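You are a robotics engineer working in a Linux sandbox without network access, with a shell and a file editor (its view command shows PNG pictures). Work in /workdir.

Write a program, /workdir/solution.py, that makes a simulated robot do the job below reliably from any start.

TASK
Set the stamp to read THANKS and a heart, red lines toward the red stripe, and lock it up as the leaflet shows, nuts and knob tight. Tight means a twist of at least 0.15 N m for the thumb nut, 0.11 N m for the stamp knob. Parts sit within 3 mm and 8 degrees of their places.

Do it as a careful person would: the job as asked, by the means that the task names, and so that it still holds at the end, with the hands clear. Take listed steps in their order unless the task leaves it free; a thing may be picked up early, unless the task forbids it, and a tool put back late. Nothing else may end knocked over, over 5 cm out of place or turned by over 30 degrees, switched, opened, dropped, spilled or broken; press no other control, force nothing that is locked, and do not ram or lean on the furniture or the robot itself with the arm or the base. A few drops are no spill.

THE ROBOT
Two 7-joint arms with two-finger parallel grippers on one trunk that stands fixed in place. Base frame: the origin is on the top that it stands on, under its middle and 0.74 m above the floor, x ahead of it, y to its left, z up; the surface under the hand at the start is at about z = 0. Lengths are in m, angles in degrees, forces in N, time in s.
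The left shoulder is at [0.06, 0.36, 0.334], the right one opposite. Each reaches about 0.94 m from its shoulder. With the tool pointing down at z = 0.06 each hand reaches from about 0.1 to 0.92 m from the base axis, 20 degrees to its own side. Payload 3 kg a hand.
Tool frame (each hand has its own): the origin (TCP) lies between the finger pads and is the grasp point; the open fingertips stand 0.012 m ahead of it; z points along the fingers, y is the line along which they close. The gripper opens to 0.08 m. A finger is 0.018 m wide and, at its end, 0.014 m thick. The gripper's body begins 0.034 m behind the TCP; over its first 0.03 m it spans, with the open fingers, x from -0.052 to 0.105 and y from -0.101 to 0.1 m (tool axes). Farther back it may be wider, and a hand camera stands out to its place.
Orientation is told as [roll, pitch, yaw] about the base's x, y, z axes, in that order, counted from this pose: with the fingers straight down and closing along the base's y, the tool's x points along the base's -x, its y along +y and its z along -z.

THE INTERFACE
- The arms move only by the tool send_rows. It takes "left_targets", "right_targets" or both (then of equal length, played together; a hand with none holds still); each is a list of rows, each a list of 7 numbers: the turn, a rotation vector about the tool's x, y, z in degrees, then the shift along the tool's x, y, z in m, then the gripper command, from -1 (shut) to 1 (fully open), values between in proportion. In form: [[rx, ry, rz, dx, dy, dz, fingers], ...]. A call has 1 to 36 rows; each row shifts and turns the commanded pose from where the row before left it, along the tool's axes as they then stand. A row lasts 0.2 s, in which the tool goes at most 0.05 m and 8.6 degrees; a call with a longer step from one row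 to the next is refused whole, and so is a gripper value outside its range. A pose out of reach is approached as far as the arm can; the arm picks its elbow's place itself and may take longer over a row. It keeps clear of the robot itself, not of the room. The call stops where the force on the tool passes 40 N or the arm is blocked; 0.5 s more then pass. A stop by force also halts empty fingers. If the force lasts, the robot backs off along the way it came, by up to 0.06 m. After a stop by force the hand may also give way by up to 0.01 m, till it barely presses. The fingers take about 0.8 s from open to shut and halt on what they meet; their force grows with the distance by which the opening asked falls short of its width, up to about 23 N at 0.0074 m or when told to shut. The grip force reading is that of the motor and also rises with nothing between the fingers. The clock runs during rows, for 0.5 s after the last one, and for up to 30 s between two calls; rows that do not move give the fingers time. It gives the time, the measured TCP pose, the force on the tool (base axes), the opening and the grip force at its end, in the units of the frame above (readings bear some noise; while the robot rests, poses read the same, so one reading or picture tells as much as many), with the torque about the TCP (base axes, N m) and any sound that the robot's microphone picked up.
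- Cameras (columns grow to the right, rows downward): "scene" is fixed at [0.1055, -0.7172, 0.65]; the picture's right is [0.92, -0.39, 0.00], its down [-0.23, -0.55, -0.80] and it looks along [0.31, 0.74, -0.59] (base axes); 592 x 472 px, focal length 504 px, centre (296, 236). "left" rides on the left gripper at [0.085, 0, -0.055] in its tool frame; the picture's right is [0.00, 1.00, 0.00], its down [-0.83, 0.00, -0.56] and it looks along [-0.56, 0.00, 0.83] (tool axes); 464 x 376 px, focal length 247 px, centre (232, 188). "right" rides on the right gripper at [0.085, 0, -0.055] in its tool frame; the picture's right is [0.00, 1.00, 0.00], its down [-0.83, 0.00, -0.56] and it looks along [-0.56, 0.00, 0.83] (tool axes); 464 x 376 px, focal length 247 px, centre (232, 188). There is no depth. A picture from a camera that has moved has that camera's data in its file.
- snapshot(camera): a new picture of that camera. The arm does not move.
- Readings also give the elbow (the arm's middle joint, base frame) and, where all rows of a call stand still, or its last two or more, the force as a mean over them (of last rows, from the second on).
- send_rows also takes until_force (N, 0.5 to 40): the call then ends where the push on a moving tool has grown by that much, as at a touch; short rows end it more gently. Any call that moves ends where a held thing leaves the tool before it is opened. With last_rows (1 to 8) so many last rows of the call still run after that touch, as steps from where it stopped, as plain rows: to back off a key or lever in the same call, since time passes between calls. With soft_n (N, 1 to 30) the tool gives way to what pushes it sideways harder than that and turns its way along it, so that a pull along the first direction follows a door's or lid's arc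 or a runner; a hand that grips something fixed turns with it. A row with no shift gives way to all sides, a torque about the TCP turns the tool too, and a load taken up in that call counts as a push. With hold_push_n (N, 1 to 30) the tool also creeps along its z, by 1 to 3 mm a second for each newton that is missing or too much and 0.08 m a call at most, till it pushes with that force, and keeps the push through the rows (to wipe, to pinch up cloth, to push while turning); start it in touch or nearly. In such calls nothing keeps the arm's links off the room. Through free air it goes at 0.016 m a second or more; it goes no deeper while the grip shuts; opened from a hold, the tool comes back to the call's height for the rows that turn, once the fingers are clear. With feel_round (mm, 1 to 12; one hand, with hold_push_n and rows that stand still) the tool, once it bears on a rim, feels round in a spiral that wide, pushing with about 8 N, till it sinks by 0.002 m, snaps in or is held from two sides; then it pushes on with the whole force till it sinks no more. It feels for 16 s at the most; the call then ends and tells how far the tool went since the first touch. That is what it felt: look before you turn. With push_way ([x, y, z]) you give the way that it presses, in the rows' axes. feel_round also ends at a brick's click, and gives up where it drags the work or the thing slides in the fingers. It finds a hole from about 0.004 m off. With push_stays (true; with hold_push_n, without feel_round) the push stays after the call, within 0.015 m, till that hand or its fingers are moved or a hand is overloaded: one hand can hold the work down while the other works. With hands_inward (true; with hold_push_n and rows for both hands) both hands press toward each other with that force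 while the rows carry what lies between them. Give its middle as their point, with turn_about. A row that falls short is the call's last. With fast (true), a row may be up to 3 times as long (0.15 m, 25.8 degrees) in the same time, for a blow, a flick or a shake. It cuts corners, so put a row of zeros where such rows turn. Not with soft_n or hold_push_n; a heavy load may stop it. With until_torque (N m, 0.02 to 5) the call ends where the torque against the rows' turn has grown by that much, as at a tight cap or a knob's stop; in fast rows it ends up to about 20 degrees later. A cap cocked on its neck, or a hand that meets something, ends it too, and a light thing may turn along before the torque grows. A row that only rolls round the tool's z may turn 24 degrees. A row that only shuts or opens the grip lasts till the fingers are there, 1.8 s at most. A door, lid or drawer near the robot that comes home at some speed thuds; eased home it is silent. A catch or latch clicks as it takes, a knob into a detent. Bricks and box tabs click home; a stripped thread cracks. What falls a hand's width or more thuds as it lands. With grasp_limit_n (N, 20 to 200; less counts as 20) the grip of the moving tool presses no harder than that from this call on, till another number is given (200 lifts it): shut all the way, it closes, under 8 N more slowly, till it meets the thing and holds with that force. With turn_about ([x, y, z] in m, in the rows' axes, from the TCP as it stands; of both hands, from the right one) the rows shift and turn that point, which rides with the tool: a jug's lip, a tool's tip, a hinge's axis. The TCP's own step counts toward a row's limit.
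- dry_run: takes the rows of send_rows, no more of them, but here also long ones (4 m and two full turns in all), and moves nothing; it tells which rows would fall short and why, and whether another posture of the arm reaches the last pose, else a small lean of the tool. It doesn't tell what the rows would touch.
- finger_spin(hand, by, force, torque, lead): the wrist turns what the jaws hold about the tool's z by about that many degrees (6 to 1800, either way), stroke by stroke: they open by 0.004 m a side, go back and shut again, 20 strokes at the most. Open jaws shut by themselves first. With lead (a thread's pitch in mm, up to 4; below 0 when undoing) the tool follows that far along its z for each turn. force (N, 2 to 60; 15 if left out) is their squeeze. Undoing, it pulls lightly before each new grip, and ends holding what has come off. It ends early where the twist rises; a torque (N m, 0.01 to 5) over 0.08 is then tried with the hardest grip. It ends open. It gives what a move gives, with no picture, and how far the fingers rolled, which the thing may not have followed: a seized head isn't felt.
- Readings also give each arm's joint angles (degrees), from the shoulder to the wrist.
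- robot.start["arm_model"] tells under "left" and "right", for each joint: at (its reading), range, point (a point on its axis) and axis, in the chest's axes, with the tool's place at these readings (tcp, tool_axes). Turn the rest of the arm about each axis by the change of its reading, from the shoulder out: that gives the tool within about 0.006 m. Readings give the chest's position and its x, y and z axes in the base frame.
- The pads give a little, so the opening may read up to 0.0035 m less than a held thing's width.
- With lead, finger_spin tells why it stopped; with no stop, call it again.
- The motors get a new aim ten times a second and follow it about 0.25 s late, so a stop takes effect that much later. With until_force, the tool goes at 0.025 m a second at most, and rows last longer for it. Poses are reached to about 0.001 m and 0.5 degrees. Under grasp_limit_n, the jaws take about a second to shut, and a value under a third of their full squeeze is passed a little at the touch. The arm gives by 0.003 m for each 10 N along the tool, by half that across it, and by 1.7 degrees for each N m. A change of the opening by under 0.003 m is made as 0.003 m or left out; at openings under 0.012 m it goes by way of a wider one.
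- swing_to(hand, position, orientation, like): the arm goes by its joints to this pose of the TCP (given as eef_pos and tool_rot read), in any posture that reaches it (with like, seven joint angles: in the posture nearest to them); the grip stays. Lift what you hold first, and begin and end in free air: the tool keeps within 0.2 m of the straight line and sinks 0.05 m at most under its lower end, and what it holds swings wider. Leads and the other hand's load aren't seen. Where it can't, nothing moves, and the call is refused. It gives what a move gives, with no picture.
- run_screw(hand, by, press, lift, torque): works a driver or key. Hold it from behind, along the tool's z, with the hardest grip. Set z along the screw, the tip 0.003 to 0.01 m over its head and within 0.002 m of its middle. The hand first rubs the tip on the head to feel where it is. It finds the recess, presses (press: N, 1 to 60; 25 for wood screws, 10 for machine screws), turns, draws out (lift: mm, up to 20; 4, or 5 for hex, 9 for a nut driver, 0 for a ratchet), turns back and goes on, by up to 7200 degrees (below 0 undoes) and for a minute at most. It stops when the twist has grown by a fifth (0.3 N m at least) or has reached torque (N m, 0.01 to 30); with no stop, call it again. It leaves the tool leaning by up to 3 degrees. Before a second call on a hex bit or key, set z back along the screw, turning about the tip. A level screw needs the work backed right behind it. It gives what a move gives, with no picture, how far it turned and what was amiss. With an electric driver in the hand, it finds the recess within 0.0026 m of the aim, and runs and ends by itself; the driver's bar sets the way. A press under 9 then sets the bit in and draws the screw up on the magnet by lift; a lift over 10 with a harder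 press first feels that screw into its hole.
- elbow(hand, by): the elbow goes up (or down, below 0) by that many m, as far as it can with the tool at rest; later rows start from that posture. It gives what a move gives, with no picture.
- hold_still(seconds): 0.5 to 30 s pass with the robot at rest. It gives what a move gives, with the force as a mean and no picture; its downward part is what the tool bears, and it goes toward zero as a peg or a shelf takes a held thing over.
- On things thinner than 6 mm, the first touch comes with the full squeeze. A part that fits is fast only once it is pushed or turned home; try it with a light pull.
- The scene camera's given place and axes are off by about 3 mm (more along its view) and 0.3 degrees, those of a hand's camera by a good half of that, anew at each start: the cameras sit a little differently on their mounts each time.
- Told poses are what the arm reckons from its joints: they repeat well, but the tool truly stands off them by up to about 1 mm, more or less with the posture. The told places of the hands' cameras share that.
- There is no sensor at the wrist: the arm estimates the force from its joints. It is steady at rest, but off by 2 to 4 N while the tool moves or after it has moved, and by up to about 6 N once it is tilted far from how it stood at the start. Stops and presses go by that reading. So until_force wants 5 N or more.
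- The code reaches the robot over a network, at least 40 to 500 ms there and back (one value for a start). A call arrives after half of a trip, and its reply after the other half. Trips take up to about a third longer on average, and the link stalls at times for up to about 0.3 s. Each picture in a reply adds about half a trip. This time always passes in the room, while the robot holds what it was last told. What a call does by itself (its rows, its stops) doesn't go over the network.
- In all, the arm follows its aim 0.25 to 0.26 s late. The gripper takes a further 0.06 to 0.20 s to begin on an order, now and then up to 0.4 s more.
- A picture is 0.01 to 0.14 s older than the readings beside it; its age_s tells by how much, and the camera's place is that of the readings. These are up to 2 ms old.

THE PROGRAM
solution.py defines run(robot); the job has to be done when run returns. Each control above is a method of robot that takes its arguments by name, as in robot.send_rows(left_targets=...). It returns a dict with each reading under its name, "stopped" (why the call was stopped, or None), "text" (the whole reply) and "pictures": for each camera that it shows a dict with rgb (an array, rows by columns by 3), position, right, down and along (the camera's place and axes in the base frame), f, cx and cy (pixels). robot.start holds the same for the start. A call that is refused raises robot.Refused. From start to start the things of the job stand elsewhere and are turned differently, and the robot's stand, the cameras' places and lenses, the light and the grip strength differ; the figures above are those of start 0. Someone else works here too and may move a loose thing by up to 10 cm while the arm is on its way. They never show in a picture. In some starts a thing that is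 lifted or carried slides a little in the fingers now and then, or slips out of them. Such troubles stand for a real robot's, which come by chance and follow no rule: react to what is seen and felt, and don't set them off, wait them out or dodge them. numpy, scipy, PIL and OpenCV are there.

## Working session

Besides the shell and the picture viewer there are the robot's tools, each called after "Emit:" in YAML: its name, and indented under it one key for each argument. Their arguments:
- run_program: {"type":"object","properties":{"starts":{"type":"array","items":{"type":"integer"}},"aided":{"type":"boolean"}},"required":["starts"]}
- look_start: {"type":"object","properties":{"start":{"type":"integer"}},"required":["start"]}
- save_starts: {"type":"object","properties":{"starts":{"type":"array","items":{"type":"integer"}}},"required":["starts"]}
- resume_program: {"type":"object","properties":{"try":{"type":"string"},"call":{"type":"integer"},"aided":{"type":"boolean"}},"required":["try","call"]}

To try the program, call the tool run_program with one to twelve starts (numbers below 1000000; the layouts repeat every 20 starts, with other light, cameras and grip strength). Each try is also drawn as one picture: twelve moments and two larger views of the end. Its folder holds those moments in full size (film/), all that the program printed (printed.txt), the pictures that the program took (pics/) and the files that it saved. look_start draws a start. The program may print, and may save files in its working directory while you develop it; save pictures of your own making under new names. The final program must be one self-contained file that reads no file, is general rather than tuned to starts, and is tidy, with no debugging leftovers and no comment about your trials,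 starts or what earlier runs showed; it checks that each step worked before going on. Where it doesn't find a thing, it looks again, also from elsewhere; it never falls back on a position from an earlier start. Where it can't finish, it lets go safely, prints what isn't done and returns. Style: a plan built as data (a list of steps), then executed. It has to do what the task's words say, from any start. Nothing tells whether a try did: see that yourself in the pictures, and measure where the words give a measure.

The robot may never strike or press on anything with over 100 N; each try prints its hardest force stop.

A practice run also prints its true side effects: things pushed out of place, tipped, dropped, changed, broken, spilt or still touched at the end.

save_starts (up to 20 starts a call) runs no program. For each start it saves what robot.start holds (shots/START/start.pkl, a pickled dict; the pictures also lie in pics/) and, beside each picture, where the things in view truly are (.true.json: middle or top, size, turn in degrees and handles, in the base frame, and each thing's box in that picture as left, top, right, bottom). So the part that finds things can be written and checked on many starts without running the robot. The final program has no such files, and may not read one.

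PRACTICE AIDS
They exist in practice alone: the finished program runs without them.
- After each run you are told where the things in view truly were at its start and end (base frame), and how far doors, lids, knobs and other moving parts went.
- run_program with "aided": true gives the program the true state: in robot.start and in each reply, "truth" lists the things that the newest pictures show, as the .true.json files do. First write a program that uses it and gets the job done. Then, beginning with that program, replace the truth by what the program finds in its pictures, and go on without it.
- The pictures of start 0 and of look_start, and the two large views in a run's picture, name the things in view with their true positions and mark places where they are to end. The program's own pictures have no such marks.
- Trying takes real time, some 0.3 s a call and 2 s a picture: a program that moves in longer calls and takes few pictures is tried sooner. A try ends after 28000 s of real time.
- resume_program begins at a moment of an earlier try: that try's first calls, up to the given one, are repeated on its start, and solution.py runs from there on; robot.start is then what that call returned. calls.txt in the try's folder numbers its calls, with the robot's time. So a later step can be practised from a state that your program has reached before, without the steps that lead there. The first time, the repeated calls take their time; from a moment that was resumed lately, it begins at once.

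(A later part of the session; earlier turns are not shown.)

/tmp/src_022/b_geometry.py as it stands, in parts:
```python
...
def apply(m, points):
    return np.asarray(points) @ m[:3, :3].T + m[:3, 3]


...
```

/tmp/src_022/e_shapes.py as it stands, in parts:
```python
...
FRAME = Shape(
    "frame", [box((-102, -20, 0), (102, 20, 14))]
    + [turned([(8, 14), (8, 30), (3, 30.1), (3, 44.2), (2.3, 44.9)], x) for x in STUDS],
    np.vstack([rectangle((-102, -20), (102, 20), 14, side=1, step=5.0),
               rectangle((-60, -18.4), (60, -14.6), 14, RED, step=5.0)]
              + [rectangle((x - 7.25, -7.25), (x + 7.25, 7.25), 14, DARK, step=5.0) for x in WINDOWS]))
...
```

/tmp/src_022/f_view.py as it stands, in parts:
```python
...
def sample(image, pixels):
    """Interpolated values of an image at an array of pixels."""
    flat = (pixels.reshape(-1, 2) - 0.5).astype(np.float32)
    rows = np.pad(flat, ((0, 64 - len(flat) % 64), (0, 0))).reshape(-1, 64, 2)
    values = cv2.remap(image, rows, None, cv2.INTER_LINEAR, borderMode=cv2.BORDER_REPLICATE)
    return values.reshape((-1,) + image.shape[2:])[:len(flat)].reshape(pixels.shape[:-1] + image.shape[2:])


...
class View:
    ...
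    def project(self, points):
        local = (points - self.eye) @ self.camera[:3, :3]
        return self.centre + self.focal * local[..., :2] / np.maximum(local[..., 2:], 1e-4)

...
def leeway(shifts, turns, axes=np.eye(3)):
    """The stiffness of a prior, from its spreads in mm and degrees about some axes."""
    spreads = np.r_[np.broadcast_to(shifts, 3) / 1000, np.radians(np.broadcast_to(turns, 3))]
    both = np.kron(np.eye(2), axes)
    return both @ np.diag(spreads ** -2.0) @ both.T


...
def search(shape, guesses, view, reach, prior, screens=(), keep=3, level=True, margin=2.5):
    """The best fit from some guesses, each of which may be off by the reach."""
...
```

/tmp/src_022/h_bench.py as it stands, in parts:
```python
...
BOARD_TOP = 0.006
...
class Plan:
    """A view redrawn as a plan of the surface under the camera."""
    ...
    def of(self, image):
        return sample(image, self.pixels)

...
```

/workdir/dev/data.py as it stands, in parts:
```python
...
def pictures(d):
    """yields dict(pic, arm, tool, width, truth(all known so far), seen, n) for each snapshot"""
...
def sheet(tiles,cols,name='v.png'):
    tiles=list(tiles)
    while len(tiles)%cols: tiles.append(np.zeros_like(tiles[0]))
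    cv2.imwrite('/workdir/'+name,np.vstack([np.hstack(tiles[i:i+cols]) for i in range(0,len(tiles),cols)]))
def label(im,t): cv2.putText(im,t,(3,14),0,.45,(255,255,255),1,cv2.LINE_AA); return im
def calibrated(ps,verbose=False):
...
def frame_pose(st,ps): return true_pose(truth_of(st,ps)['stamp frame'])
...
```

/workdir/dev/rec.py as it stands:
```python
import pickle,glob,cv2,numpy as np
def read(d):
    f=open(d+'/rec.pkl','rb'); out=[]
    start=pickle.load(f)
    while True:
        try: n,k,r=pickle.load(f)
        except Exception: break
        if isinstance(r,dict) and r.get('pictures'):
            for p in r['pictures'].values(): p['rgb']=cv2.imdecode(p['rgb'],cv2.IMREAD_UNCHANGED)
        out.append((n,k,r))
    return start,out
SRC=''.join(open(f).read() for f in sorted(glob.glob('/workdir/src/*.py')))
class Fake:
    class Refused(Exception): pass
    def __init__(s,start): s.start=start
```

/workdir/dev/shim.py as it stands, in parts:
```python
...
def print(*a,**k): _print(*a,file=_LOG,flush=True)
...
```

Emit:
run_program:
  starts: [48,44,55,58,59,43,42,54,41,45,47,49]
  aided: true

```text
start 48: the program ran to its end; ended at 1251 s after 423 calls; force stops 0; side effects: none; picture: runs/022_start48/film.png
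truly, at the start (base frame, m): letter k block middle [0.271, 0.277, 0.021], turned -46.0 degrees; heart block middle [0.237, 0.346, 0.021], turned -96.0 degrees; letter a block middle [0.245, 0.417, 0.021], turned -100.0 degrees; letter s block middle [0.219, 0.105, 0.021], turned 74.0 degrees; letter t block middle [0.472, 0.212, 0.021], turned -76.0 degrees; letter n block middle [0.281, 0.314, 0.021], turned 0.0 degrees; letter h block middle [0.253, 0.194, 0.021], turned 134.0 degrees; locking plate middle [0.405, -0.279, 0.012], turned -179.0 degrees; thumb nut middle [0.49, -0.125, 0.013], turned 20.0 degrees; thumb nut middle [0.398, -0.209, 0.013], turned 144.0 degrees; stamp knob middle [0.501, -0.18, 0.021], turned 130.0 degrees; letter e block middle [0.458, 0.291, 0.021], turned -90.0 degrees; stamp leaflet middle [0.643, 0.11, 0.133], turned -90.0 degrees; letter r block middle [0.318, 0.415, 0.021], turned 0.0 degrees; stamp frame middle [0.403, 0.11, 0.029], turned -90.0 degrees; stamp parts board middle [0.373, 0.11, 0.008], turned -90.0 degrees
truly, at the end (base frame, m): letter k block middle [0.404, 0.088, 0.021], turned -90.0 degrees; heart block middle [0.404, 0.046, 0.021], turned -90.0 degrees; letter a block middle [0.403, 0.13, 0.021], turned -90.0 degrees; letter s block middle [0.404, 0.067, 0.021], turned -90.0 degrees; letter t block middle [0.403, 0.172, 0.021], turned -89.0 degrees; letter n block middle [0.404, 0.109, 0.021], turned -90.0 degrees; letter h block middle [0.403, 0.151, 0.021], turned -90.0 degrees; locking plate middle [0.404, 0.109, 0.044], turned 90.0 degrees; thumb nut middle [0.403, 0.197, 0.049], turned 4.0 degrees; thumb nut middle [0.404, 0.021, 0.049], turned 123.0 degrees; stamp knob middle [0.404, 0.109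, 0.066], turned 115.0 degrees; teal stitched napkin middle [0.336, 0.702, 0.001], its own corners [[0.468, 0.58, 0.001], [0.459, 0.824, 0.002], [0.212, 0.818, 0.001], [0.221, 0.574, 0.003]], 100% lying open; letter r block middle [0.318, 0.415, 0.021], turned 0.0 degrees

start 44: the program ran to its end; ended at 1093 s after 356 calls; force stops 0; side effects: none; picture: runs/022_start44/film.png
truly, at the start (base frame, m): letter k block middle [0.412, 0.338, 0.021], turned -75.0 degrees; heart block middle [0.212, 0.219, 0.021], turned -142.0 degrees; letter a block middle [0.289, 0.339, 0.021], turned -38.0 degrees; letter s block middle [0.294, 0.083, 0.021], turned 24.0 degrees; letter t block middle [0.461, -0.028, 0.021], turned -152.0 degrees; letter n block middle [0.198, 0.035, 0.021], turned -98.0 degrees; letter h block middle [0.172, -0.025, 0.021], turned 80.0 degrees; locking plate middle [0.428, -0.338, 0.022], turned 34.0 degrees; thumb nut middle [0.278, -0.225, 0.013], turned -90.0 degrees; thumb nut middle [0.298, -0.294, 0.013], turned -12.0 degrees; stamp knob middle [0.278, -0.355, 0.028], turned -90.0 degrees; stamp leaflet middle [0.593, -0.04, 0.133], turned -90.0 degrees; letter e block middle [0.408, 0.141, 0.021], turned -90.0 degrees; letter r block middle [0.268, 0.265, 0.021], turned 0.0 degrees; stamp frame middle [0.353, -0.04, 0.029], turned -90.0 degrees; stamp parts board middle [0.323, -0.04, 0.008], turned -90.0 degrees
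truly, at the end (base frame, m): letter k block middle [0.353, -0.06, 0.021], turned -90.0 degrees; heart block middle [0.353, -0.103, 0.021], turned -90.0 degrees; letter a block middle [0.353, -0.018, 0.021], turned -90.0 degrees; letter s block middle [0.353, -0.082, 0.021], turned -91.0 degrees; letter t block middle [0.353, 0.024, 0.021], turned -90.0 degrees; letter n block middle [0.353, -0.039, 0.021], turned -90.0 degrees; letter h block middle [0.353, 0.003, 0.021], turned -90.0 degrees; locking plate middle [0.353, -0.039, 0.044], turned 90.0 degrees; thumb nut middle [0.353, 0.049, 0.049], turned -113.0 degrees; thumb nut middle [0.352, -0.127, 0.049], turned -36.0 degrees; stamp knob middle [0.353, -0.039, 0.066], turned -180.0 degrees; teal stitched napkin middle [0.286, 0.552, 0.001], its own corners [[0.418, 0.43, 0.001], [0.409, 0.674, 0.002], [0.163, 0.668, 0.001], [0.171, 0.424, 0.003]], 100% lying open

start 55: the program ran to its end; ended at 1607 s after 516 calls; force stops 0; side effects: none; picture: runs/022_start55/film.png
truly, at the start (base frame, m): letter k block middle [0.367, 0.352, 0.015], turned -155.0 degrees; heart block middle [0.372, 0.234, 0.021], turned 42.0 degrees; letter a block middle [0.195, 0.113, 0.021], turned 63.0 degrees; letter s block middle [0.306, -0.099, 0.021], turned 174.0 degrees; letter t block middle [0.452, -0.024, 0.021], turned -38.0 degrees; letter n block middle [0.272, 0.033, 0.021], turned 8.0 degrees; letter h block middle [0.288, -0.03, 0.021], turned -51.0 degrees; locking plate middle [0.398, -0.285, 0.024], turned -90.0 degrees; thumb nut middle [0.455, -0.339, 0.013], turned 54.0 degrees; thumb nut middle [0.296, -0.149, 0.013], turned -136.0 degrees; stamp knob middle [0.303,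 -0.358, 0.021], turned 59.0 degrees; stamp leaflet middle [0.593, -0.04, 0.133], turned -90.0 degrees; letter e block middle [0.408, 0.141, 0.021], turned -90.0 degrees; stamp frame middle [0.353, -0.04, 0.029], turned -90.0 degrees
truly, at the end (base frame, m): letter k block middle [0.352, -0.06, 0.021], turned -90.0 degrees; heart block middle [0.352, -0.102, 0.021], turned -90.0 degrees; letter a block middle [0.352, -0.018, 0.021], turned -90.0 degrees; letter s block middle [0.352, -0.081, 0.021], turned -90.0 degrees; letter t block middle [0.352, 0.024, 0.021], turned -90.0 degrees; letter n block middle [0.352, -0.039, 0.021], turned -90.0 degrees; letter h block middle [0.352, 0.003, 0.021], turned -90.0 degrees; locking plate middle [0.352, -0.039, 0.044], turned -90.0 degrees; thumb nut middle [0.352, -0.127, 0.049], turned 22.0 degrees; thumb nut middle [0.352, 0.049, 0.049], turned -159.0 degrees; stamp knob middle [0.352, -0.039, 0.066], turned 69.0 degrees; teal stitched napkin middle [0.286, 0.552, 0.001], its own corners [[0.418, 0.43, 0.001], [0.409, 0.674, 0.002], [0.163, 0.668, 0.001], [0.171, 0.424, 0.003]], 100% lying open

start 58: the program ran to its end; ended at 1262 s after 452 calls; force stops 0; side effects: none; picture: runs/022_start58/film.png
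truly, at the start (base frame, m): letter k block middle [0.427, 0.277, 0.021], turned 10.0 degrees; heart block middle [0.272, 0.25, 0.021], turned 27.0 degrees; letter a block middle [0.417, 0.355, 0.021], turned 80.0 degrees; letter s block middle [0.285, 0.192, 0.021], turned 89.0 degrees; letter t block middle [0.518, -0.1, 0.021], turned 98.0 degrees; letter n block middle [0.323, 0.356, 0.021], turned 27.0 degrees; letter h block middle [0.261, 0.002, 0.021], turned 84.0 degrees; locking plate middle [0.447, -0.355, 0.019], turned -89.0 degrees; thumb nut middle [0.518, -0.287, 0.013], turned -58.0 degrees; thumb nut middle [0.389, -0.239, 0.013], turned 70.0 degrees; stamp knob middle [0.333, -0.358, 0.021], turned 120.0 degrees; letter e block middle [0.458, 0.191, 0.021], turned -90.0 degrees; stamp leaflet middle [0.643, 0.01, 0.133], turned -90.0 degrees; letter r block middle [0.318, 0.315, 0.021], turned 0.0 degrees; stamp frame middle [0.403, 0.01, 0.029], turned -90.0 degrees; stamp parts board middle [0.373, 0.01, 0.008], turned -90.0 degrees
truly, at the end (base frame, m): letter k block middle [0.403, -0.011, 0.021], turned -90.0 degrees; heart block middle [0.402, -0.053, 0.021], turned -90.0 degrees; letter a block middle [0.402, 0.032, 0.021], turned -90.0 degrees; letter s block middle [0.402, -0.031, 0.021], turned -90.0 degrees; letter t block middle [0.402, 0.074, 0.021], turned -90.0 degrees; letter n block middle [0.403, 0.011, 0.021], turned -90.0 degrees; letter h block middle [0.402, 0.053, 0.021], turned -90.0 degrees; locking plate middle [0.402, 0.011, 0.044], turned -90.0 degrees; thumb nut middle [0.402, -0.078, 0.049], turned -82.0 degrees; thumb nut middle [0.402, 0.098, 0.049], turned 60.0 degrees; stamp knob middle [0.402, 0.011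, 0.066], turned 41.0 degrees; teal stitched napkin middle [0.336, 0.602, 0.001], its own corners [[0.468, 0.48, 0.001], [0.459, 0.724, 0.002], [0.212, 0.718, 0.001], [0.221, 0.474, 0.003]], 100% lying open; letter r block middle [0.318, 0.315, 0.021], turned 0.0 degrees

start 59: the program ran to its end; ended at 1246 s after 422 calls; force stops 0; side effects: none; picture: runs/022_start59/film.png
truly, at the start (base frame, m): letter k block middle [0.314, 0.408, 0.021], turned 153.0 degrees; heart block middle [0.224, 0.067, 0.021], turned 76.0 degrees; letter a block middle [0.303, 0.099, 0.021], turned -58.0 degrees; letter s block middle [0.184, 0.202, 0.021], turned -150.0 degrees; letter t block middle [0.403, 0.028, 0.021], turned 103.0 degrees; letter n block middle [0.203, 0.153, 0.021], turned 170.0 degrees; letter h block middle [0.256, -0.011, 0.021], turned -138.0 degrees; locking plate middle [0.444, -0.256, 0.02], turned -8.0 degrees; thumb nut middle [0.463, -0.194, 0.013], turned 45.0 degrees; thumb nut middle [0.277, -0.062, 0.013], turned -139.0 degrees; stamp knob middle [0.288, -0.121, 0.021], turned -40.0 degrees; letter e block middle [0.408, 0.241, 0.021], turned -90.0 degrees; letter r block middle [0.268, 0.365, 0.021], turned 0.0 degrees; stamp leaflet middle [0.593, 0.06, 0.133], turned -90.0 degrees; stamp frame middle [0.353, 0.06, 0.029], turned -90.0 degrees; stamp parts board middle [0.323, 0.06, 0.008], turned -90.0 degrees
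truly, at the end (base frame, m): letter k block middle [0.354, 0.039, 0.021], turned -89.0 degrees; heart block middle [0.354, -0.003, 0.021], turned -90.0 degrees; letter a block middle [0.353, 0.081, 0.021], turned -90.0 degrees; letter s block middle [0.354, 0.018, 0.021], turned -90.0 degrees; letter t block middle [0.353, 0.123, 0.021], turned -89.0 degrees; letter n block middle [0.354, 0.06, 0.021], turned -90.0 degrees; letter h block middle [0.353, 0.102, 0.021], turned -90.0 degrees; locking plate middle [0.354, 0.06, 0.044], turned 90.0 degrees; thumb nut middle [0.354, -0.028, 0.049], turned 89.0 degrees; thumb nut middle [0.353, 0.148, 0.049], turned -154.0 degrees; stamp knob middle [0.354, 0.06, 0.066], turned 116.0 degrees; teal stitched napkin middle [0.286, 0.652, 0.001], its own corners [[0.418, 0.53, 0.001], [0.409, 0.774, 0.002], [0.163, 0.768, 0.001], [0.171, 0.524, 0.003]], 100% lying open; letter r block middle [0.268, 0.365, 0.021], turned 0.0 degrees

start 43: the program ran to its end; ended at 1198 s after 402 calls; force stops 0; side effects: none; picture: runs/022_start43/film.png
truly, at the start (base frame, m): letter k block middle [0.172, 0.142, 0.021], turned 4.0 degrees; heart block middle [0.302, 0.243, 0.021], turned -107.0 degrees; letter a block middle [0.201, 0.073, 0.021], turned 176.0 degrees; letter s block middle [0.256, 0.056, 0.021], turned 119.0 degrees; letter t block middle [0.407, -0.045, 0.021], turned 71.0 degrees; letter n block middle [0.323, 0.186, 0.021], turned 131.0 degrees; letter h block middle [0.248, 0.114, 0.021], turned -38.0 degrees; locking plate middle [0.377, -0.294, 0.02], turned -112.0 degrees; thumb nut middle [0.332, -0.434, 0.007], turned -148.0 degrees; thumb nut middle [0.292, -0.171,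 0.013], turned 39.0 degrees; stamp knob middle [0.281, -0.343, 0.021], turned -151.0 degrees; stamp leaflet middle [0.593, -0.04, 0.133], turned -90.0 degrees; letter e block middle [0.408, 0.141, 0.021], turned -90.0 degrees; stamp frame middle [0.353, -0.04, 0.029], turned -90.0 degrees; stamp parts board middle [0.323, -0.04, 0.008], turned -90.0 degrees; letter r block middle [0.268, 0.265, 0.021], turned 0.0 degrees
truly, at the end (base frame, m): letter k block middle [0.353, -0.06, 0.021], turned -90.0 degrees; heart block middle [0.353, -0.102, 0.021], turned -90.0 degrees; letter a block middle [0.353, -0.018, 0.021], turned -90.0 degrees; letter s block middle [0.353, -0.081, 0.021], turned -90.0 degrees; letter t block middle [0.353, 0.024, 0.021], turned -90.0 degrees; letter n block middle [0.353, -0.039, 0.021], turned -90.0 degrees; letter h block middle [0.353, 0.003, 0.021], turned -90.0 degrees; locking plate middle [0.353, -0.039, 0.044], turned -90.0 degrees; thumb nut middle [0.353, -0.127, 0.049], turned -171.0 degrees; thumb nut middle [0.353, 0.049, 0.049], turned 21.0 degrees; stamp knob middle [0.353, -0.039, 0.066], turned 91.0 degrees; teal stitched napkin middle [0.286, 0.552, 0.001], its own corners [[0.418, 0.43, 0.001], [0.409, 0.674, 0.002], [0.162, 0.668, 0.001], [0.171, 0.424, 0.003]], 100% lying open

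start 42: the program ran to its end; ended at 1111 s after 347 calls; force stops 0; side effects: none; picture: runs/022_start42/film.png
truly, at the start (base frame, m): letter k block middle [0.33, 0.317, 0.021], turned -47.0 degrees; heart block middle [0.3, 0.072, 0.021], turned 146.0 degrees; letter a block middle [0.247, -0.001, 0.021], turned -106.0 degrees; letter s block middle [0.28, -0.094, 0.021], turned -133.0 degrees; letter t block middle [0.441, -0.01, 0.021], turned 131.0 degrees; letter n block middle [0.385, 0.276, 0.021], turned 7.0 degrees; letter h block middle [0.199, 0.199, 0.021], turned 69.0 degrees; locking plate middle [0.295, -0.282, 0.014], turned 14.0 degrees; thumb nut middle [0.291, -0.17, 0.013], turned 108.0 degrees; thumb nut middle [0.481, -0.339, 0.013], turned -65.0 degrees; stamp knob middle [0.26, -0.439, 0.015], turned -133.0 degrees; stamp leaflet middle [0.602, -0.04, 0.133], turned -90.0 degrees; letter e block middle [0.408, 0.141, 0.021], turned -90.0 degrees; stamp frame middle [0.353, -0.04, 0.029], turned -90.0 degrees; stamp parts board middle [0.323, -0.04, 0.008], turned -90.0 degrees; letter r block middle [0.268, 0.265, 0.021], turned 0.0 degrees
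truly, at the end (base frame, m): letter k block middle [0.352, -0.06, 0.021], turned -90.0 degrees; heart block middle [0.352, -0.103, 0.021], turned -90.0 degrees; letter a block middle [0.352, -0.018, 0.021], turned -90.0 degrees; letter s block middle [0.352, -0.081, 0.021], turned -90.0 degrees; letter t block middle [0.352, 0.024, 0.021], turned -90.0 degrees; letter n block middle [0.352, -0.039, 0.021], turned -90.0 degrees; letter h block middle [0.352, 0.003, 0.021], turned -90.0 degrees; locking plate middle [0.352, -0.04, 0.044], turned -90.0 degrees; thumb nut middle [0.352, 0.049, 0.049], turned 85.0 degrees; thumb nut middle [0.353, -0.127, 0.049], turned -91.0 degrees; stamp knob middle [0.352, -0.04, 0.066], turned 117.0 degrees; teal stitched napkin middle [0.286, 0.552, 0.001], its own corners [[0.418, 0.43, 0.001], [0.409, 0.674, 0.002], [0.162, 0.668, 0.001], [0.171, 0.424, 0.003]], 100% lying open

start 54: the program ran to its end; ended at 1134 s after 383 calls; force stops 0; side effects: none; picture: runs/022_start54/film.png
truly, at the start (base frame, m): letter k block middle [0.437, 0.385, 0.021], turned 151.0 degrees; heart block middle [0.421, 0.475, 0.009], turned 158.0 degrees; letter a block middle [0.307, 0.403, 0.021], turned 178.0 degrees; letter s block middle [0.342, 0.091, 0.021], turned -139.0 degrees; letter t block middle [0.48, -0.067, 0.021], turned 13.0 degrees; letter n block middle [0.239, 0.016, 0.021], turned 81.0 degrees; letter h block middle [0.276, 0.054, 0.021], turned -102.0 degrees; locking plate middle [0.449, -0.23, 0.024], turned -91.0 degrees; thumb nut middle [0.346, -0.12, 0.013], turned -136.0 degrees; thumb nut middle [0.336, -0.333, 0.007], turned -88.0 degrees; stamp knob middle [0.389, -0.295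, 0.021], turned -68.0 degrees; stamp leaflet middle [0.643, 0.06, 0.133], turned -90.0 degrees; letter e block middle [0.458, 0.241, 0.021], turned -90.0 degrees; letter r block middle [0.318, 0.365, 0.021], turned 0.0 degrees; stamp frame middle [0.403, 0.06, 0.029], turned -90.0 degrees; stamp parts board middle [0.373, 0.06, 0.008], turned -90.0 degrees
truly, at the end (base frame, m): letter k block middle [0.403, 0.039, 0.021], turned -91.0 degrees; heart block middle [0.403, -0.003, 0.021], turned -91.0 degrees; letter a block middle [0.403, 0.081, 0.021], turned -90.0 degrees; letter s block middle [0.402, 0.018, 0.021], turned -91.0 degrees; letter t block middle [0.404, 0.124, 0.021], turned -90.0 degrees; letter n block middle [0.403, 0.06, 0.021], turned -91.0 degrees; letter h block middle [0.404, 0.102, 0.021], turned -90.0 degrees; locking plate middle [0.403, 0.06, 0.044], turned -91.0 degrees; thumb nut middle [0.403, 0.148, 0.049], turned -154.0 degrees; thumb nut middle [0.402, -0.028, 0.049], turned -106.0 degrees; stamp knob middle [0.403, 0.06, 0.066], turned 84.0 degrees; teal stitched napkin middle [0.336, 0.652, 0.001], its own corners [[0.468, 0.53, 0.001], [0.459, 0.774, 0.002], [0.213, 0.768, 0.001], [0.221, 0.524, 0.003]], 100% lying open; letter r block middle [0.318, 0.365, 0.021], turned 0.0 degrees

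start 41: the program ran to its end; ended at 1118 s after 404 calls; force stops 0; side effects: none; picture: runs/022_start41/film.png
truly, at the start (base frame, m): letter k block middle [0.288, 0.146, 0.021], turned -100.0 degrees; heart block middle [0.26, 0.02, 0.021], turned 122.0 degrees; letter a block middle [0.328, 0.404, 0.015], turned -180.0 degrees; letter s block middle [0.192, -0.013, 0.021], turned -11.0 degrees; letter t block middle [0.313, 0.235, 0.021], turned 60.0 degrees; letter n block middle [0.297, 0.024, 0.021], turned 18.0 degrees; letter h block middle [0.183, 0.05, 0.021], turned -63.0 degrees; locking plate middle [0.372, -0.225, 0.02], turned -89.0 degrees; thumb nut middle [0.447, -0.248, 0.013], turned -129.0 degrees; thumb nut middle [0.299, -0.189, 0.013], turned -179.0 degrees; stamp knob middle [0.312, -0.313, 0.021], turned 132.0 degrees; letter e block middle [0.408, 0.191, 0.021], turned -90.0 degrees; stamp leaflet middle [0.593, 0.01, 0.133], turned -90.0 degrees; letter r block middle [0.268, 0.315, 0.021], turned 0.0 degrees; stamp frame middle [0.353, 0.01, 0.029], turned -90.0 degrees; stamp parts board middle [0.323, 0.01, 0.008], turned -90.0 degrees
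truly, at the end (base frame, m): letter k block middle [0.352, -0.01, 0.021], turned -90.0 degrees; heart block middle [0.352, -0.052, 0.021], turned -90.0 degrees; letter a block middle [0.352, 0.032, 0.021], turned -90.0 degrees; letter s block middle [0.352, -0.031, 0.021], turned -90.0 degrees; letter t block middle [0.352, 0.074, 0.021], turned -90.0 degrees; letter n block middle [0.352, 0.011, 0.021], turned -90.0 degrees; letter h block middle [0.352, 0.053, 0.021], turned -90.0 degrees; locking plate middle [0.352, 0.01, 0.044], turned -90.0 degrees; thumb nut middle [0.352, 0.099, 0.049], turned -158.0 degrees; thumb nut middle [0.352, -0.077, 0.049], turned 153.0 degrees; stamp knob middle [0.352, 0.01, 0.066], turned 116.0 degrees; teal stitched napkin middle [0.286, 0.602, 0.001], its own corners [[0.418, 0.48, 0.001], [0.409, 0.724, 0.002], [0.162, 0.718, 0.001], [0.171, 0.474, 0.003]], 100% lying open

start 45: the program ran to its end; ended at 1123 s after 359 calls; force stops 0; side effects: none; picture: runs/022_start45/film.png
truly, at the start (base frame, m): letter k block middle [0.25, 0.315, 0.021], turned -178.0 degrees; heart block middle [0.426, 0.343, 0.021], turned -17.0 degrees; letter a block middle [0.333, 0.255, 0.021], turned 62.0 degrees; letter s block middle [0.251, 0.036, 0.021], turned 145.0 degrees; letter t block middle [0.436, 0.231, 0.021], turned 5.0 degrees; letter n block middle [0.34, -0.012, 0.021], turned 0.0 degrees; letter h block middle [0.254, 0.22, 0.021], turned 103.0 degrees; locking plate middle [0.33, -0.15, 0.014], turned 1.0 degrees; thumb nut middle [0.382, -0.283, 0.013], turned 10.0 degrees; thumb nut middle [0.539, -0.249, 0.011], turned -86.0 degrees; stamp knob middle [0.343, -0.078, 0.021],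 turned 137.0 degrees; stamp leaflet middle [0.643, 0.01, 0.133], turned -90.0 degrees; stamp frame middle [0.403, 0.01, 0.029], turned -90.0 degrees; stamp parts board middle [0.373, 0.01, 0.008], turned -90.0 degrees; letter r block middle [0.318, 0.315, 0.021], turned 0.0 degrees; letter e block middle [0.458, 0.191, 0.021], turned -90.0 degrees
truly, at the end (base frame, m): letter k block middle [0.402, -0.01, 0.021], turned -90.0 degrees; heart block middle [0.402, -0.052, 0.021], turned -90.0 degrees; letter a block middle [0.402, 0.032, 0.021], turned -90.0 degrees; letter s block middle [0.402, -0.031, 0.021], turned -91.0 degrees; letter t block middle [0.403, 0.074, 0.021], turned -90.0 degrees; letter n block middle [0.402, 0.011, 0.021], turned -90.0 degrees; letter h block middle [0.402, 0.053, 0.021], turned -90.0 degrees; locking plate middle [0.403, 0.011, 0.044], turned -90.0 degrees; thumb nut middle [0.402, -0.077, 0.049], turned -23.0 degrees; thumb nut middle [0.403, 0.099, 0.049], turned 59.0 degrees; stamp knob middle [0.403, 0.011, 0.066], turned -161.0 degrees; teal stitched napkin middle [0.336, 0.602, 0.001], its own corners [[0.468, 0.48, 0.001], [0.459, 0.724, 0.002], [0.213, 0.718, 0.001], [0.221, 0.474, 0.003]], 100% lying open; letter r block middle [0.318, 0.315, 0.021], turned 0.0 degrees

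start 47: the program ran to its end; ended at 1101 s after 392 calls; force stops 0; side effects: none; picture: runs/022_start47/film.png
truly, at the start (base frame, m): letter k block middle [0.357, 0.338, 0.021], turned 106.0 degrees; heart block middle [0.314, 0.279, 0.021], turned 158.0 degrees; letter a block middle [0.269, 0.124, 0.021], turned -133.0 degrees; letter s block middle [0.192, -0.043, 0.021], turned -6.0 degrees; letter t block middle [0.446, 0.152, 0.021], turned 157.0 degrees; letter n block middle [0.244, 0.082, 0.021], turned -66.0 degrees; letter h block middle [0.303, -0.016, 0.021], turned 69.0 degrees; locking plate middle [0.398, -0.235, 0.024], turned -90.0 degrees; thumb nut middle [0.35, -0.355, 0.013], turned 136.0 degrees; thumb nut middle [0.307, -0.32, 0.013], turned -86.0 degrees; stamp knob middle [0.341, -0.237, 0.021], turned -87.0 degrees; letter e block middle [0.408, 0.191, 0.021], turned -90.0 degrees; stamp leaflet middle [0.593, 0.01, 0.133], turned -90.0 degrees; letter r block middle [0.268, 0.315, 0.021], turned 0.0 degrees; stamp frame middle [0.353, 0.01, 0.029], turned -90.0 degrees; stamp parts board middle [0.323, 0.01, 0.008], turned -90.0 degrees
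truly, at the end (base frame, m): letter k block middle [0.353, -0.011, 0.021], turned -90.0 degrees; heart block middle [0.353, -0.053, 0.021], turned -89.0 degrees; letter a block middle [0.352, 0.032, 0.021], turned -89.0 degrees; letter s block middle [0.353, -0.032, 0.021], turned -90.0 degrees; letter t block middle [0.352, 0.074, 0.021], turned -90.0 degrees; letter n block middle [0.352, 0.011, 0.021], turned -90.0 degrees; letter h block middle [0.352, 0.053, 0.021], turned -89.0 degrees; locking plate middle [0.353, 0.011, 0.044], turned -90.0 degrees; thumb nut middle [0.353, -0.078, 0.049], turned 115.0 degrees; thumb nut middle [0.352, 0.098, 0.049], turned -136.0 degrees; stamp knob middle [0.353, 0.011, 0.066], turned 158.0 degrees; teal stitched napkin middle [0.286, 0.602, 0.001], its own corners [[0.418, 0.48, 0.001], [0.409, 0.724, 0.002], [0.163, 0.718, 0.001], [0.171, 0.474, 0.003]], 100% lying open

start 49: the program ran to its end; ended at 41 s after 28 calls; force stops 0; side effects: none; picture: runs/022_start49/film.png
truly, at the start (base frame, m): letter k block middle [0.368, 0.518, 0.009], turned 33.0 degrees; heart block middle [0.333, 0.528, 0.009], turned 130.0 degrees; letter a block middle [0.461, 0.426, 0.021], turned 47.0 degrees; letter s block middle [0.454, 0.5, 0.015], turned -144.0 degrees; letter t block middle [0.477, 0.176, 0.021], turned -77.0 degrees; letter n block middle [0.258, 0.163, 0.021], turned 51.0 degrees; letter h block middle [0.27, 0.037, 0.021], turned -11.0 degrees; locking plate middle [0.323, -0.126, 0.014], turned -4.0 degrees; thumb nut middle [0.328, 0.005, 0.013], turned -118.0 degrees; thumb nut middle [0.377, -0.275, 0.01], turned -53.0 degrees; stamp knob middle [0.507, -0.208, 0.021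], turned -137.0 degrees; letter r block middle [0.318, 0.415, 0.021], turned 0.0 degrees; letter e block middle [0.458, 0.291, 0.021], turned -90.0 degrees; stamp leaflet middle [0.643, 0.11, 0.133], turned -90.0 degrees; teal stitched napkin middle [0.336, 0.702, 0.001], its own corners [[0.468, 0.58, 0.001], [0.459, 0.824, 0.002], [0.213, 0.818, 0.001], [0.221, 0.574, 0.003]], 100% lying open; stamp frame middle [0.403, 0.11, 0.029], turned -90.0 degrees
truly, at the end (base frame, m): letter k block middle [0.368, 0.518, 0.009], turned 33.0 degrees; heart block middle [0.333, 0.528, 0.009], turned 130.0 degrees; letter a block middle [0.461, 0.426, 0.021], turned 47.0 degrees; letter s block middle [0.454, 0.5, 0.015], turned -144.0 degrees; letter t block middle [0.477, 0.176, 0.021], turned -77.0 degrees; letter n block middle [0.258, 0.163, 0.021], turned 51.0 degrees; letter h block middle [0.27, 0.037, 0.021], turned -11.0 degrees; locking plate middle [0.323, -0.126, 0.014], turned -4.0 degrees; thumb nut middle [0.328, 0.005, 0.013], turned -118.0 degrees; thumb nut middle [0.377, -0.275, 0.01], turned -53.0 degrees; stamp knob middle [0.507, -0.208, 0.021], turned -137.0 degrees; teal stitched napkin middle [0.336, 0.702, 0.001], its own corners [[0.468, 0.58, 0.001], [0.459, 0.824, 0.002], [0.213, 0.818, 0.001], [0.221, 0.574, 0.003]], 100% lying open; letter r block middle [0.318, 0.415, 0.021], turned 0.0 degrees
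```

```bash
cd /workdir && export OMP_NUM_THREADS=1; sed -E 's/F\[[^]]*\]//' runs/022_start49/log.txt | cut -c1-160 | tail -42; python3 dev/dig.py runs/022_start* | grep -v -E ': [LR][0-9]+( feel2 s s( s)?)?$' | grep -v 'real time' | cut -c1-420
```

```text
  #1 send_rows l t1 [0.4739,0.476,0.2777] [-0.1,0.1,-0.2]  w0.0801 J[-17,-16,1,145,0,51,-16]  
  #2 send_rows l t2 [0.4734,0.4761,0.3298] [-0.1,0.1,-0.2]  w0.0801 J[-16,-20,1,140,0,60,-16]  
  #3 swing_to l t4 [0.3969,0.5963,0.3611] [-0.1,-0.2,0.1]  w0.0801 J[-33,-25,-2,140,0,65,-35] dJ2  
  #4 send_rows r t5 [0.5587,-0.0699,0.3562] [0.0,0.0,0.0]  w0.0801 J[26,4,5,110,0,66,30]  
  #5 send_rows r t6 [0.5587,-0.0699,0.3562] [0.0,0.0,0.0]  w0.0801 J[26,4,5,110,0,66,30]  
  #6 swing_to r t8 [0.3972,-0.5968,0.3605] [0.1,0.1,0.0]  w0.0801 J[-34,-25,-1,140,-1,65,-35] dJ1  
  #7 swing_to l t10 [0.3874,0.3976,0.3272] [-0.2,8.4,-2.4]  w0.0801 J[-12,-34,6,150,2,72,-11] dJ0  
  #8 swing_to l t11 [0.3775,0.1979,0.2784] [-1.0,16.6,-5.0]  w0.0801 J[10,-21,14,146,11,70,12] dJ0  
  #9 swing_to l t13 [0.3676,-0.0017,0.2154] [0.3,24.0,0.3]  w0.0801 J[24,7,20,128,16,65,36] dJ3  
  #10 snapshot left
< look cpu0.2 n0
  #11 swing_to l t16 [0.3386,0.1496,0.2132] [0.0,23.9,-0.1]  w0.0801 J[18,-12,14,149,16,65,21] dJ2  
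  #12 snapshot left
< look cpu0.2 n0
  #13 swing_to l t19 [0.3393,-0.1493,0.2129] [0.2,23.8,0.0]  w0.0801 J[39,22,18,108,14,66,49] dJ1  
  #14 snapshot left
< look cpu0.2 n0
  #15 swing_to l t22 [0.339,0.0741,0.2131] [0.3,24.4,-0.7]  w0.0801 J[28,-4,12,141,17,64,28] dJ1  
  #16 swing_to l t24 [0.3388,0.3001,0.2132] [0.1,24.1,0.0]  w0.0801 J[9,-21,1,157,5,68,7] dJ0  
  #17 snapshot left
< look cpu0.1 n0
  #18 swing_to l t27 [0.3373,0.0105,0.2281] [0.7,23.8,14.1]  w0.0801 J[24,-2,20,136,23,62,44] dJ6  
  #19 swing_to l t29 [0.3331,-0.2803,0.2136] [0.1,23.9,30.1]  w0.0801 J[47,34,18,92,17,56,83] dJ1  
  #20 snapshot left
< look cpu0.1 n0
  #21 swing_to l t32 [0.3569,-0.106,0.2157] [-1.1,18.5,13.9]  w0.0801 J[36,13,18,120,17,55,57] dJ1  
  #22 swing_to l t33 [0.3813,0.0699,0.2176] [-0.4,14.0,-0.2]  w0.0801 J[27,-4,12,140,12,55,31] dJ5  
  #23 snapshot left
< look cpu0.1 n0
  #24 swing_to l t35 [0.3813,-0.0705,0.217] [0.0,14.0,-0.2]  w0.0801 J[33,12,17,121,9,57,45] dJ2  
  #25 snapshot left
< look cpu0.1 n0
stopped: the frame is not to be found
not done: set the T block; set the H block; set the A block; set the N block; set the K block; set the S block; set the heart block; lay the plate over the stud
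  #26 swing_to l t37 [0.3872,0.1516,0.2796] [-0.4,10.2,-5.2]  w0.0801 J[15,-20,15,145,10,63,18] dJ0  
  #27 swing_to l t39 [0.3921,0.3744,0.3278] [-0.6,5.5,-2.3]  w0.0801 J[-9,-36,6,152,4,69,-8] dJ1  
  #28 swing_to l t40 [0.3971,0.5966,0.3601] [-0.3,0.0,-0.2]  w0.0801 J[-33,-25,-2,140,0,65,-35] dJ2  
real time 37.91585350036621 cpu 1.811477317
== runs/022_start41
#79 t144 A block: R10 set_down R0
#219 t386 lay the plat: L10 set_down L0
#262 t450 left thumb n: L0 !#275 the left arm did not arrive: stopped (left hand) L0 feel2 s s s
#347 t872 knob: R40 set_down REF L0 feel2 s s s
== runs/022_start42
#286 t851 knob: R35 [#298 s0.77 -1,-0,2 0d] set_down REF REF L0 feel4 s s s
== runs/022_start43
#103 t199 N block: R0 !#113 the fingers missed the block L30 [#133 s0.82 -2,-0,1 0d] set_down REF L0
#242 t456 lay the plat: L0 feel4
#297 t709 right thumb : L20 set_down L0 feel2 s s
#346 t943 knob: L40 set_down REF L0 feel4 s s s
== runs/022_start44
#29 t62 T block: L20 set_down L0
#168 t319 S block: R0 [#182 s0.73 -0,0,2 0d]
#191 t360 heart block: R0 set_down [#204 s0.74 -0,0,2 0d] R0
== runs/022_start45
#54 t116 H block: R0 [#68 s0.65 0,-0,3 0d]
#124 t255 K block: R10 feel4
#222 t433 left thumb n: L30 set_down L0 feel2 s s
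#301 t857 knob: L40 set_down REF L0 feel4 s s s ?#353 ?#355
== runs/022_start47
#59 t109 H block: R0 !#72 the right arm did not arrive: stopped (right han R0
#220 t384 lay the plat: L0 [#231 s0.91 -2,0,-0 1d] feel4
#246 t427 left thumb n: L0 feel4 s s s
#304 t812 knob: L30 set_down L0 !#336 the left arm did not arrive: stopped (left hand) L15 set_down L0 feel4 s s s
== runs/022_start48
#77 t151 A block: L40 set_down R0
#123 t249 N block: R10 set_down R0
#219 t434 heart block: R30 set_down R10
#261 t506 lay the plat: L0 set_down [#276 s0.71 0,0,-0 3d] L0
#369 t997 knob: R15 set_down R0 feel2 s s s
== runs/022_start49
 stopped: the frame is not to be found
== runs/022_start54
#79 t156 A block: R20 set_down R0
#123 t230 N block: R0 [#137 s0.64 0,-0,2 0d]
#196 t364 heart block: L50 set_down REF R0
#246 t455 lay the plat: R0 [#257 s0.81 -0,0,3 1d]
#331 t902 knob: L25 set_down L0 feel2 s s s
== runs/022_start55
#29 t72 T block: R10 !#36 the block is no longer where it was R10 !#54 the right arm did not arrive: stopped (right han L0 set_down !#76 the left arm did not arrive: stopped (left hand) R0 set_down R0 !#112 the right hand did not arrive: stopped in row 8  R0
#140 t356 H block: R0 !#151 the right hand did not arrive: stopped in row 9  R0
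#296 t700 lay the plat: L0 !#309 the left hand did not arrive: stopped in row 9 ( L0 [#326 s0.89 -0,0,3 1d]
#363 t983 right thumb : R0 !#376 the right hand did not arrive: stopped in row 6  R0 !#392 the right hand did not arrive: stopped in row 7  R0 feel2 s s s
#426 t1266 knob: R40 !#438 the right hand did not arrive: stopped in row 9  L10 set_down L25 set_down L0 feel2 s s s
== runs/022_start58
#29 t58 T block: L0 !#36 the chosen grip on the block is not clear L10 set_down L0
#81 t148 H block: R0 feel4
#157 t284 K block: R0 !#167 the fingers missed the block R0 set_down L30 [#229 s0.87 -2,-0,1 0d] set_down REF R0
#367 t820 right thumb : R0 feel4 s s s
#399 t1027 knob: R55 [#410 s0.79 -2,-0,1 0d] set_down REF REF !#415 the right arm did not arrive: stopped (right han L0 feel2 s s s
== runs/022_start59
#124 t241 K block: R30 set_down R0
#167 t319 S block: R10 set_down R10 set_down REF R0
#254 t480 lay the plat: R0 [#266 s0.88 -2,-0,-0 1d]
#314 t747 right thumb : R0 !#331 the right arm did not arrive: stopped (right han ?#333 ?#335 ?#337 R45 [#346 s0.88 -6,-0,4 2d] feel2 s s s
#367 t1002 knob: R35 [#378 s0.80 -1,0,2 0d] set_down L0 feel2 s s s
```

```bash
cd /workdir && export OMP_NUM_THREADS=1; cat > /tmp/t.py <<'E'
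import sys;sys.path.insert(0,'/workdir/dev')
from data import *
st,ps=pictures('runs/022_start49'); calibrated(ps,True); T=[]
F=frame_pose(st,ps)
for P in ps[:7]:
    v=P['view']; plan=Plan(v,BOARD_TOP+.014,.001)
    s=apply(F,np.c_[np.linspace(-.055,.055,12),np.full(12,-.0165),np.full(12,.014)])
    print(P['n'],sample(v.redness,v.project(s)).round(2),'free',sample(v.free,v.project(s)).min().round())
    patches,count=ndimage.label((plan.of(v.redness)>.55)&plan.shown)
    print('   ',[(int((patches==i).sum()),round(float(np.ptp(plan.points[patches==i][:,1])),3)) for i in range(1,count+1) if (patches==i).sum()>20], 'support',round(search(FRAME,[F],v,.003,leeway((3,3,.1),(.01,.01,2)))[1],2))
    T.append(np.asarray(P['pic']['rgb'])[:,:,::-1])
sheet([T[0],T[1],T[5]],3)
E
python3 /tmp/t.py
```

```text
start49 left [[-1.79, 1.38, 1.11, 0.89], [-1.78, 1.39, 0.96, 0.9], [-1.78, 1.37, 0.96, 0.9]]
10 [0.44 0.44 0.51 0.52 0.54 0.57 0.63 0.62 0.57 0.58 0.56 0.48] free 41.0
    [(118, 0.077), (71, 0.008)] support 0.8
12 [0.57 0.56 0.51 0.53 0.56 0.59 0.58 0.56 0.54 0.51 0.49 0.47] free 26.0
    [(119, 0.076), (30, 0.015)] support 0.81
14 [0.42 0.42 0.43 0.43 0.44 0.45 0.45 0.44 0.43 0.45 0.46 0.41] free 0.0
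    [] support 0.8
17 [0.4  0.41 0.41 0.43 0.43 0.43 0.4  0.42 0.42 0.41 0.41 0.39] free 18.0
    [(223, 0.112), (37, 0.007), (55, 0.009)] support 0.85
20 [-0.02 -0.02 -0.02 -0.02 -0.02 -0.   -0.01  0.   -0.01  0.   -0.01  0.  ] free 0.0
    [] support 0.0
23 [0.55 0.53 0.56 0.58 0.59 0.59 0.6  0.6  0.62 0.61 0.58 0.55] free 86.0
    [(108, 0.065), (76, 0.008)] support 0.79
25 [0.4  0.39 0.41 0.44 0.47 0.49 0.5  0.54 0.56 0.59 0.59 0.48] free 23.0
    [(112, 0.071)] support 0.85
```

View /workdir/v.png

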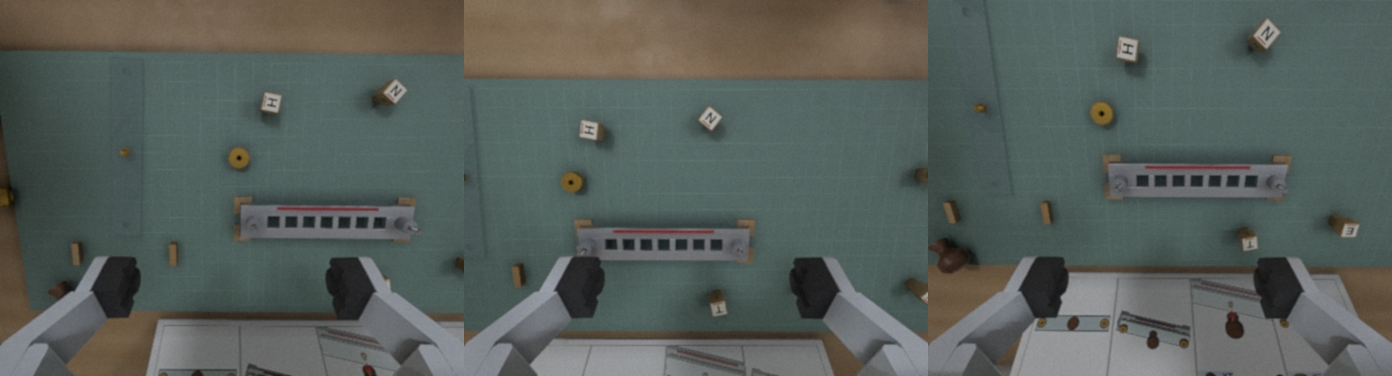

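Emit:
save_starts:
  starts: [100,101,102,103,104,105,106,107,108,109,110,111,112,113,114,115,116,117,118,119]

```text
shots/100: start.pkl, pics/000_scene.true.json, pics/000_right.true.json, pics/000_left.true.json
shots/101: start.pkl, pics/000_scene.true.json, pics/000_right.true.json, pics/000_left.true.json
shots/102: start.pkl, pics/000_scene.true.json, pics/000_right.true.json, pics/000_left.true.json
shots/103: start.pkl, pics/000_scene.true.json, pics/000_right.true.json, pics/000_left.true.json
shots/104: start.pkl, pics/000_scene.true.json, pics/000_right.true.json, pics/000_left.true.json
shots/105: start.pkl, pics/000_scene.true.json, pics/000_right.true.json, pics/000_left.true.json
shots/106: start.pkl, pics/000_scene.true.json, pics/000_right.true.json, pics/000_left.true.json
shots/107: start.pkl, pics/000_scene.true.json, pics/000_right.true.json, pics/000_left.true.json
shots/108: start.pkl, pics/000_scene.true.json, pics/000_right.true.json, pics/000_left.true.json
shots/109: start.pkl, pics/000_scene.true.json, pics/000_right.true.json, pics/000_left.true.json
shots/110: start.pkl, pics/000_scene.true.json, pics/000_right.true.json, pics/000_left.true.json
shots/111: start.pkl, pics/000_scene.true.json, pics/000_right.true.json, pics/000_left.true.json
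shots/112: start.pkl, pics/000_scene.true.json, pics/000_right.true.json, pics/000_left.true.json
shots/113: start.pkl, pics/000_scene.true.json, pics/000_right.true.json, pics/000_left.true.json
shots/114: start.pkl, pics/000_scene.true.json, pics/000_right.true.json, pics/000_left.true.json
shots/115: start.pkl, pics/000_scene.true.json, pics/000_right.true.json, pics/000_left.true.json
shots/116: start.pkl, pics/000_scene.true.json, pics/000_right.true.json, pics/000_left.true.json
shots/117: start.pkl, pics/000_scene.true.json, pics/000_right.true.json, pics/000_left.true.json
shots/118: start.pkl, pics/000_scene.true.json, pics/000_right.true.json, pics/000_left.true.json
shots/119: start.pkl, pics/000_scene.true.json, pics/000_right.true.json, pics/000_left.true.json
```

Emit:
save_starts:
  starts: [120,121,122,123,124,125,126,127,128,129,130,131,132,133,134,135,136,137,138,139]

```text
shots/120: start.pkl, pics/000_scene.true.json, pics/000_right.true.json, pics/000_left.true.json
shots/121: start.pkl, pics/000_scene.true.json, pics/000_right.true.json, pics/000_left.true.json
shots/122: start.pkl, pics/000_scene.true.json, pics/000_right.true.json, pics/000_left.true.json
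shots/123: start.pkl, pics/000_scene.true.json, pics/000_right.true.json, pics/000_left.true.json
shots/124: start.pkl, pics/000_scene.true.json, pics/000_right.true.json, pics/000_left.true.json
shots/125: start.pkl, pics/000_scene.true.json, pics/000_right.true.json, pics/000_left.true.json
shots/126: start.pkl, pics/000_scene.true.json, pics/000_right.true.json, pics/000_left.true.json
shots/127: start.pkl, pics/000_scene.true.json, pics/000_right.true.json, pics/000_left.true.json
shots/128: start.pkl, pics/000_scene.true.json, pics/000_right.true.json, pics/000_left.true.json
shots/129: start.pkl, pics/000_scene.true.json, pics/000_right.true.json, pics/000_left.true.json
shots/130: start.pkl, pics/000_scene.true.json, pics/000_right.true.json, pics/000_left.true.json
shots/131: start.pkl, pics/000_scene.true.json, pics/000_right.true.json, pics/000_left.true.json
shots/132: start.pkl, pics/000_scene.true.json, pics/000_right.true.json, pics/000_left.true.json
shots/133: start.pkl, pics/000_scene.true.json, pics/000_right.true.json, pics/000_left.true.json
shots/134: start.pkl, pics/000_scene.true.json, pics/000_right.true.json, pics/000_left.true.json
shots/135: start.pkl, pics/000_scene.true.json, pics/000_right.true.json, pics/000_left.true.json
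shots/136: start.pkl, pics/000_scene.true.json, pics/000_right.true.json, pics/000_left.true.json
shots/137: start.pkl, pics/000_scene.true.json, pics/000_right.true.json, pics/000_left.true.json
shots/138: start.pkl, pics/000_scene.true.json, pics/000_right.true.json, pics/000_left.true.json
shots/139: start.pkl, pics/000_scene.true.json, pics/000_right.true.json, pics/000_left.true.json
```

Emit:
save_starts:
  starts: [140,141,142,143,144,145,146,147,148,149,150,151,152,153,154,155,156,157,158,159]

```text
shots/140: start.pkl, pics/000_scene.true.json, pics/000_right.true.json, pics/000_left.true.json
shots/141: start.pkl, pics/000_scene.true.json, pics/000_right.true.json, pics/000_left.true.json
shots/142: start.pkl, pics/000_scene.true.json, pics/000_right.true.json, pics/000_left.true.json
shots/143: start.pkl, pics/000_scene.true.json, pics/000_right.true.json, pics/000_left.true.json
shots/144: start.pkl, pics/000_scene.true.json, pics/000_right.true.json, pics/000_left.true.json
shots/145: start.pkl, pics/000_scene.true.json, pics/000_right.true.json, pics/000_left.true.json
shots/146: start.pkl, pics/000_scene.true.json, pics/000_right.true.json, pics/000_left.true.json
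shots/147: start.pkl, pics/000_scene.true.json, pics/000_right.true.json, pics/000_left.true.json
shots/148: start.pkl, pics/000_scene.true.json, pics/000_right.true.json, pics/000_left.true.json
shots/149: start.pkl, pics/000_scene.true.json, pics/000_right.true.json, pics/000_left.true.json
shots/150: start.pkl, pics/000_scene.true.json, pics/000_right.true.json, pics/000_left.true.json
shots/151: start.pkl, pics/000_scene.true.json, pics/000_right.true.json, pics/000_left.true.json
shots/152: start.pkl, pics/000_scene.true.json, pics/000_right.true.json, pics/000_left.true.json
shots/153: start.pkl, pics/000_scene.true.json, pics/000_right.true.json, pics/000_left.true.json
shots/154: start.pkl, pics/000_scene.true.json, pics/000_right.true.json, pics/000_left.true.json
shots/155: start.pkl, pics/000_scene.true.json, pics/000_right.true.json, pics/000_left.true.json
shots/156: start.pkl, pics/000_scene.true.json, pics/000_right.true.json, pics/000_left.true.json
shots/157: start.pkl, pics/000_scene.true.json, pics/000_right.true.json, pics/000_left.true.json
shots/158: start.pkl, pics/000_scene.true.json, pics/000_right.true.json, pics/000_left.true.json
shots/159: start.pkl, pics/000_scene.true.json, pics/000_right.true.json, pics/000_left.true.json
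```

Emit:
save_starts:
  starts: [160,161,162,163,164,165,166,167,168,169,170,171,172,173,174,175,176,177,178,179]

```text
shots/160: start.pkl, pics/000_scene.true.json, pics/000_right.true.json, pics/000_left.true.json
shots/161: start.pkl, pics/000_scene.true.json, pics/000_right.true.json, pics/000_left.true.json
shots/162: start.pkl, pics/000_scene.true.json, pics/000_right.true.json, pics/000_left.true.json
shots/163: start.pkl, pics/000_scene.true.json, pics/000_right.true.json, pics/000_left.true.json
shots/164: start.pkl, pics/000_scene.true.json, pics/000_right.true.json, pics/000_left.true.json
shots/165: start.pkl, pics/000_scene.true.json, pics/000_right.true.json, pics/000_left.true.json
shots/166: start.pkl, pics/000_scene.true.json, pics/000_right.true.json, pics/000_left.true.json
shots/167: start.pkl, pics/000_scene.true.json, pics/000_right.true.json, pics/000_left.true.json
shots/168: start.pkl, pics/000_scene.true.json, pics/000_right.true.json, pics/000_left.true.json
shots/169: start.pkl, pics/000_scene.true.json, pics/000_right.true.json, pics/000_left.true.json
shots/170: start.pkl, pics/000_scene.true.json, pics/000_right.true.json, pics/000_left.true.json
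shots/171: start.pkl, pics/000_scene.true.json, pics/000_right.true.json, pics/000_left.true.json
shots/172: start.pkl, pics/000_scene.true.json, pics/000_right.true.json, pics/000_left.true.json
shots/173: start.pkl, pics/000_scene.true.json, pics/000_right.true.json, pics/000_left.true.json
shots/174: start.pkl, pics/000_scene.true.json, pics/000_right.true.json, pics/000_left.true.json
shots/175: start.pkl, pics/000_scene.true.json, pics/000_right.true.json, pics/000_left.true.json
shots/176: start.pkl, pics/000_scene.true.json, pics/000_right.true.json, pics/000_left.true.json
shots/177: start.pkl, pics/000_scene.true.json, pics/000_right.true.json, pics/000_left.true.json
shots/178: start.pkl, pics/000_scene.true.json, pics/000_right.true.json, pics/000_left.true.json
shots/179: start.pkl, pics/000_scene.true.json, pics/000_right.true.json, pics/000_left.true.json
```

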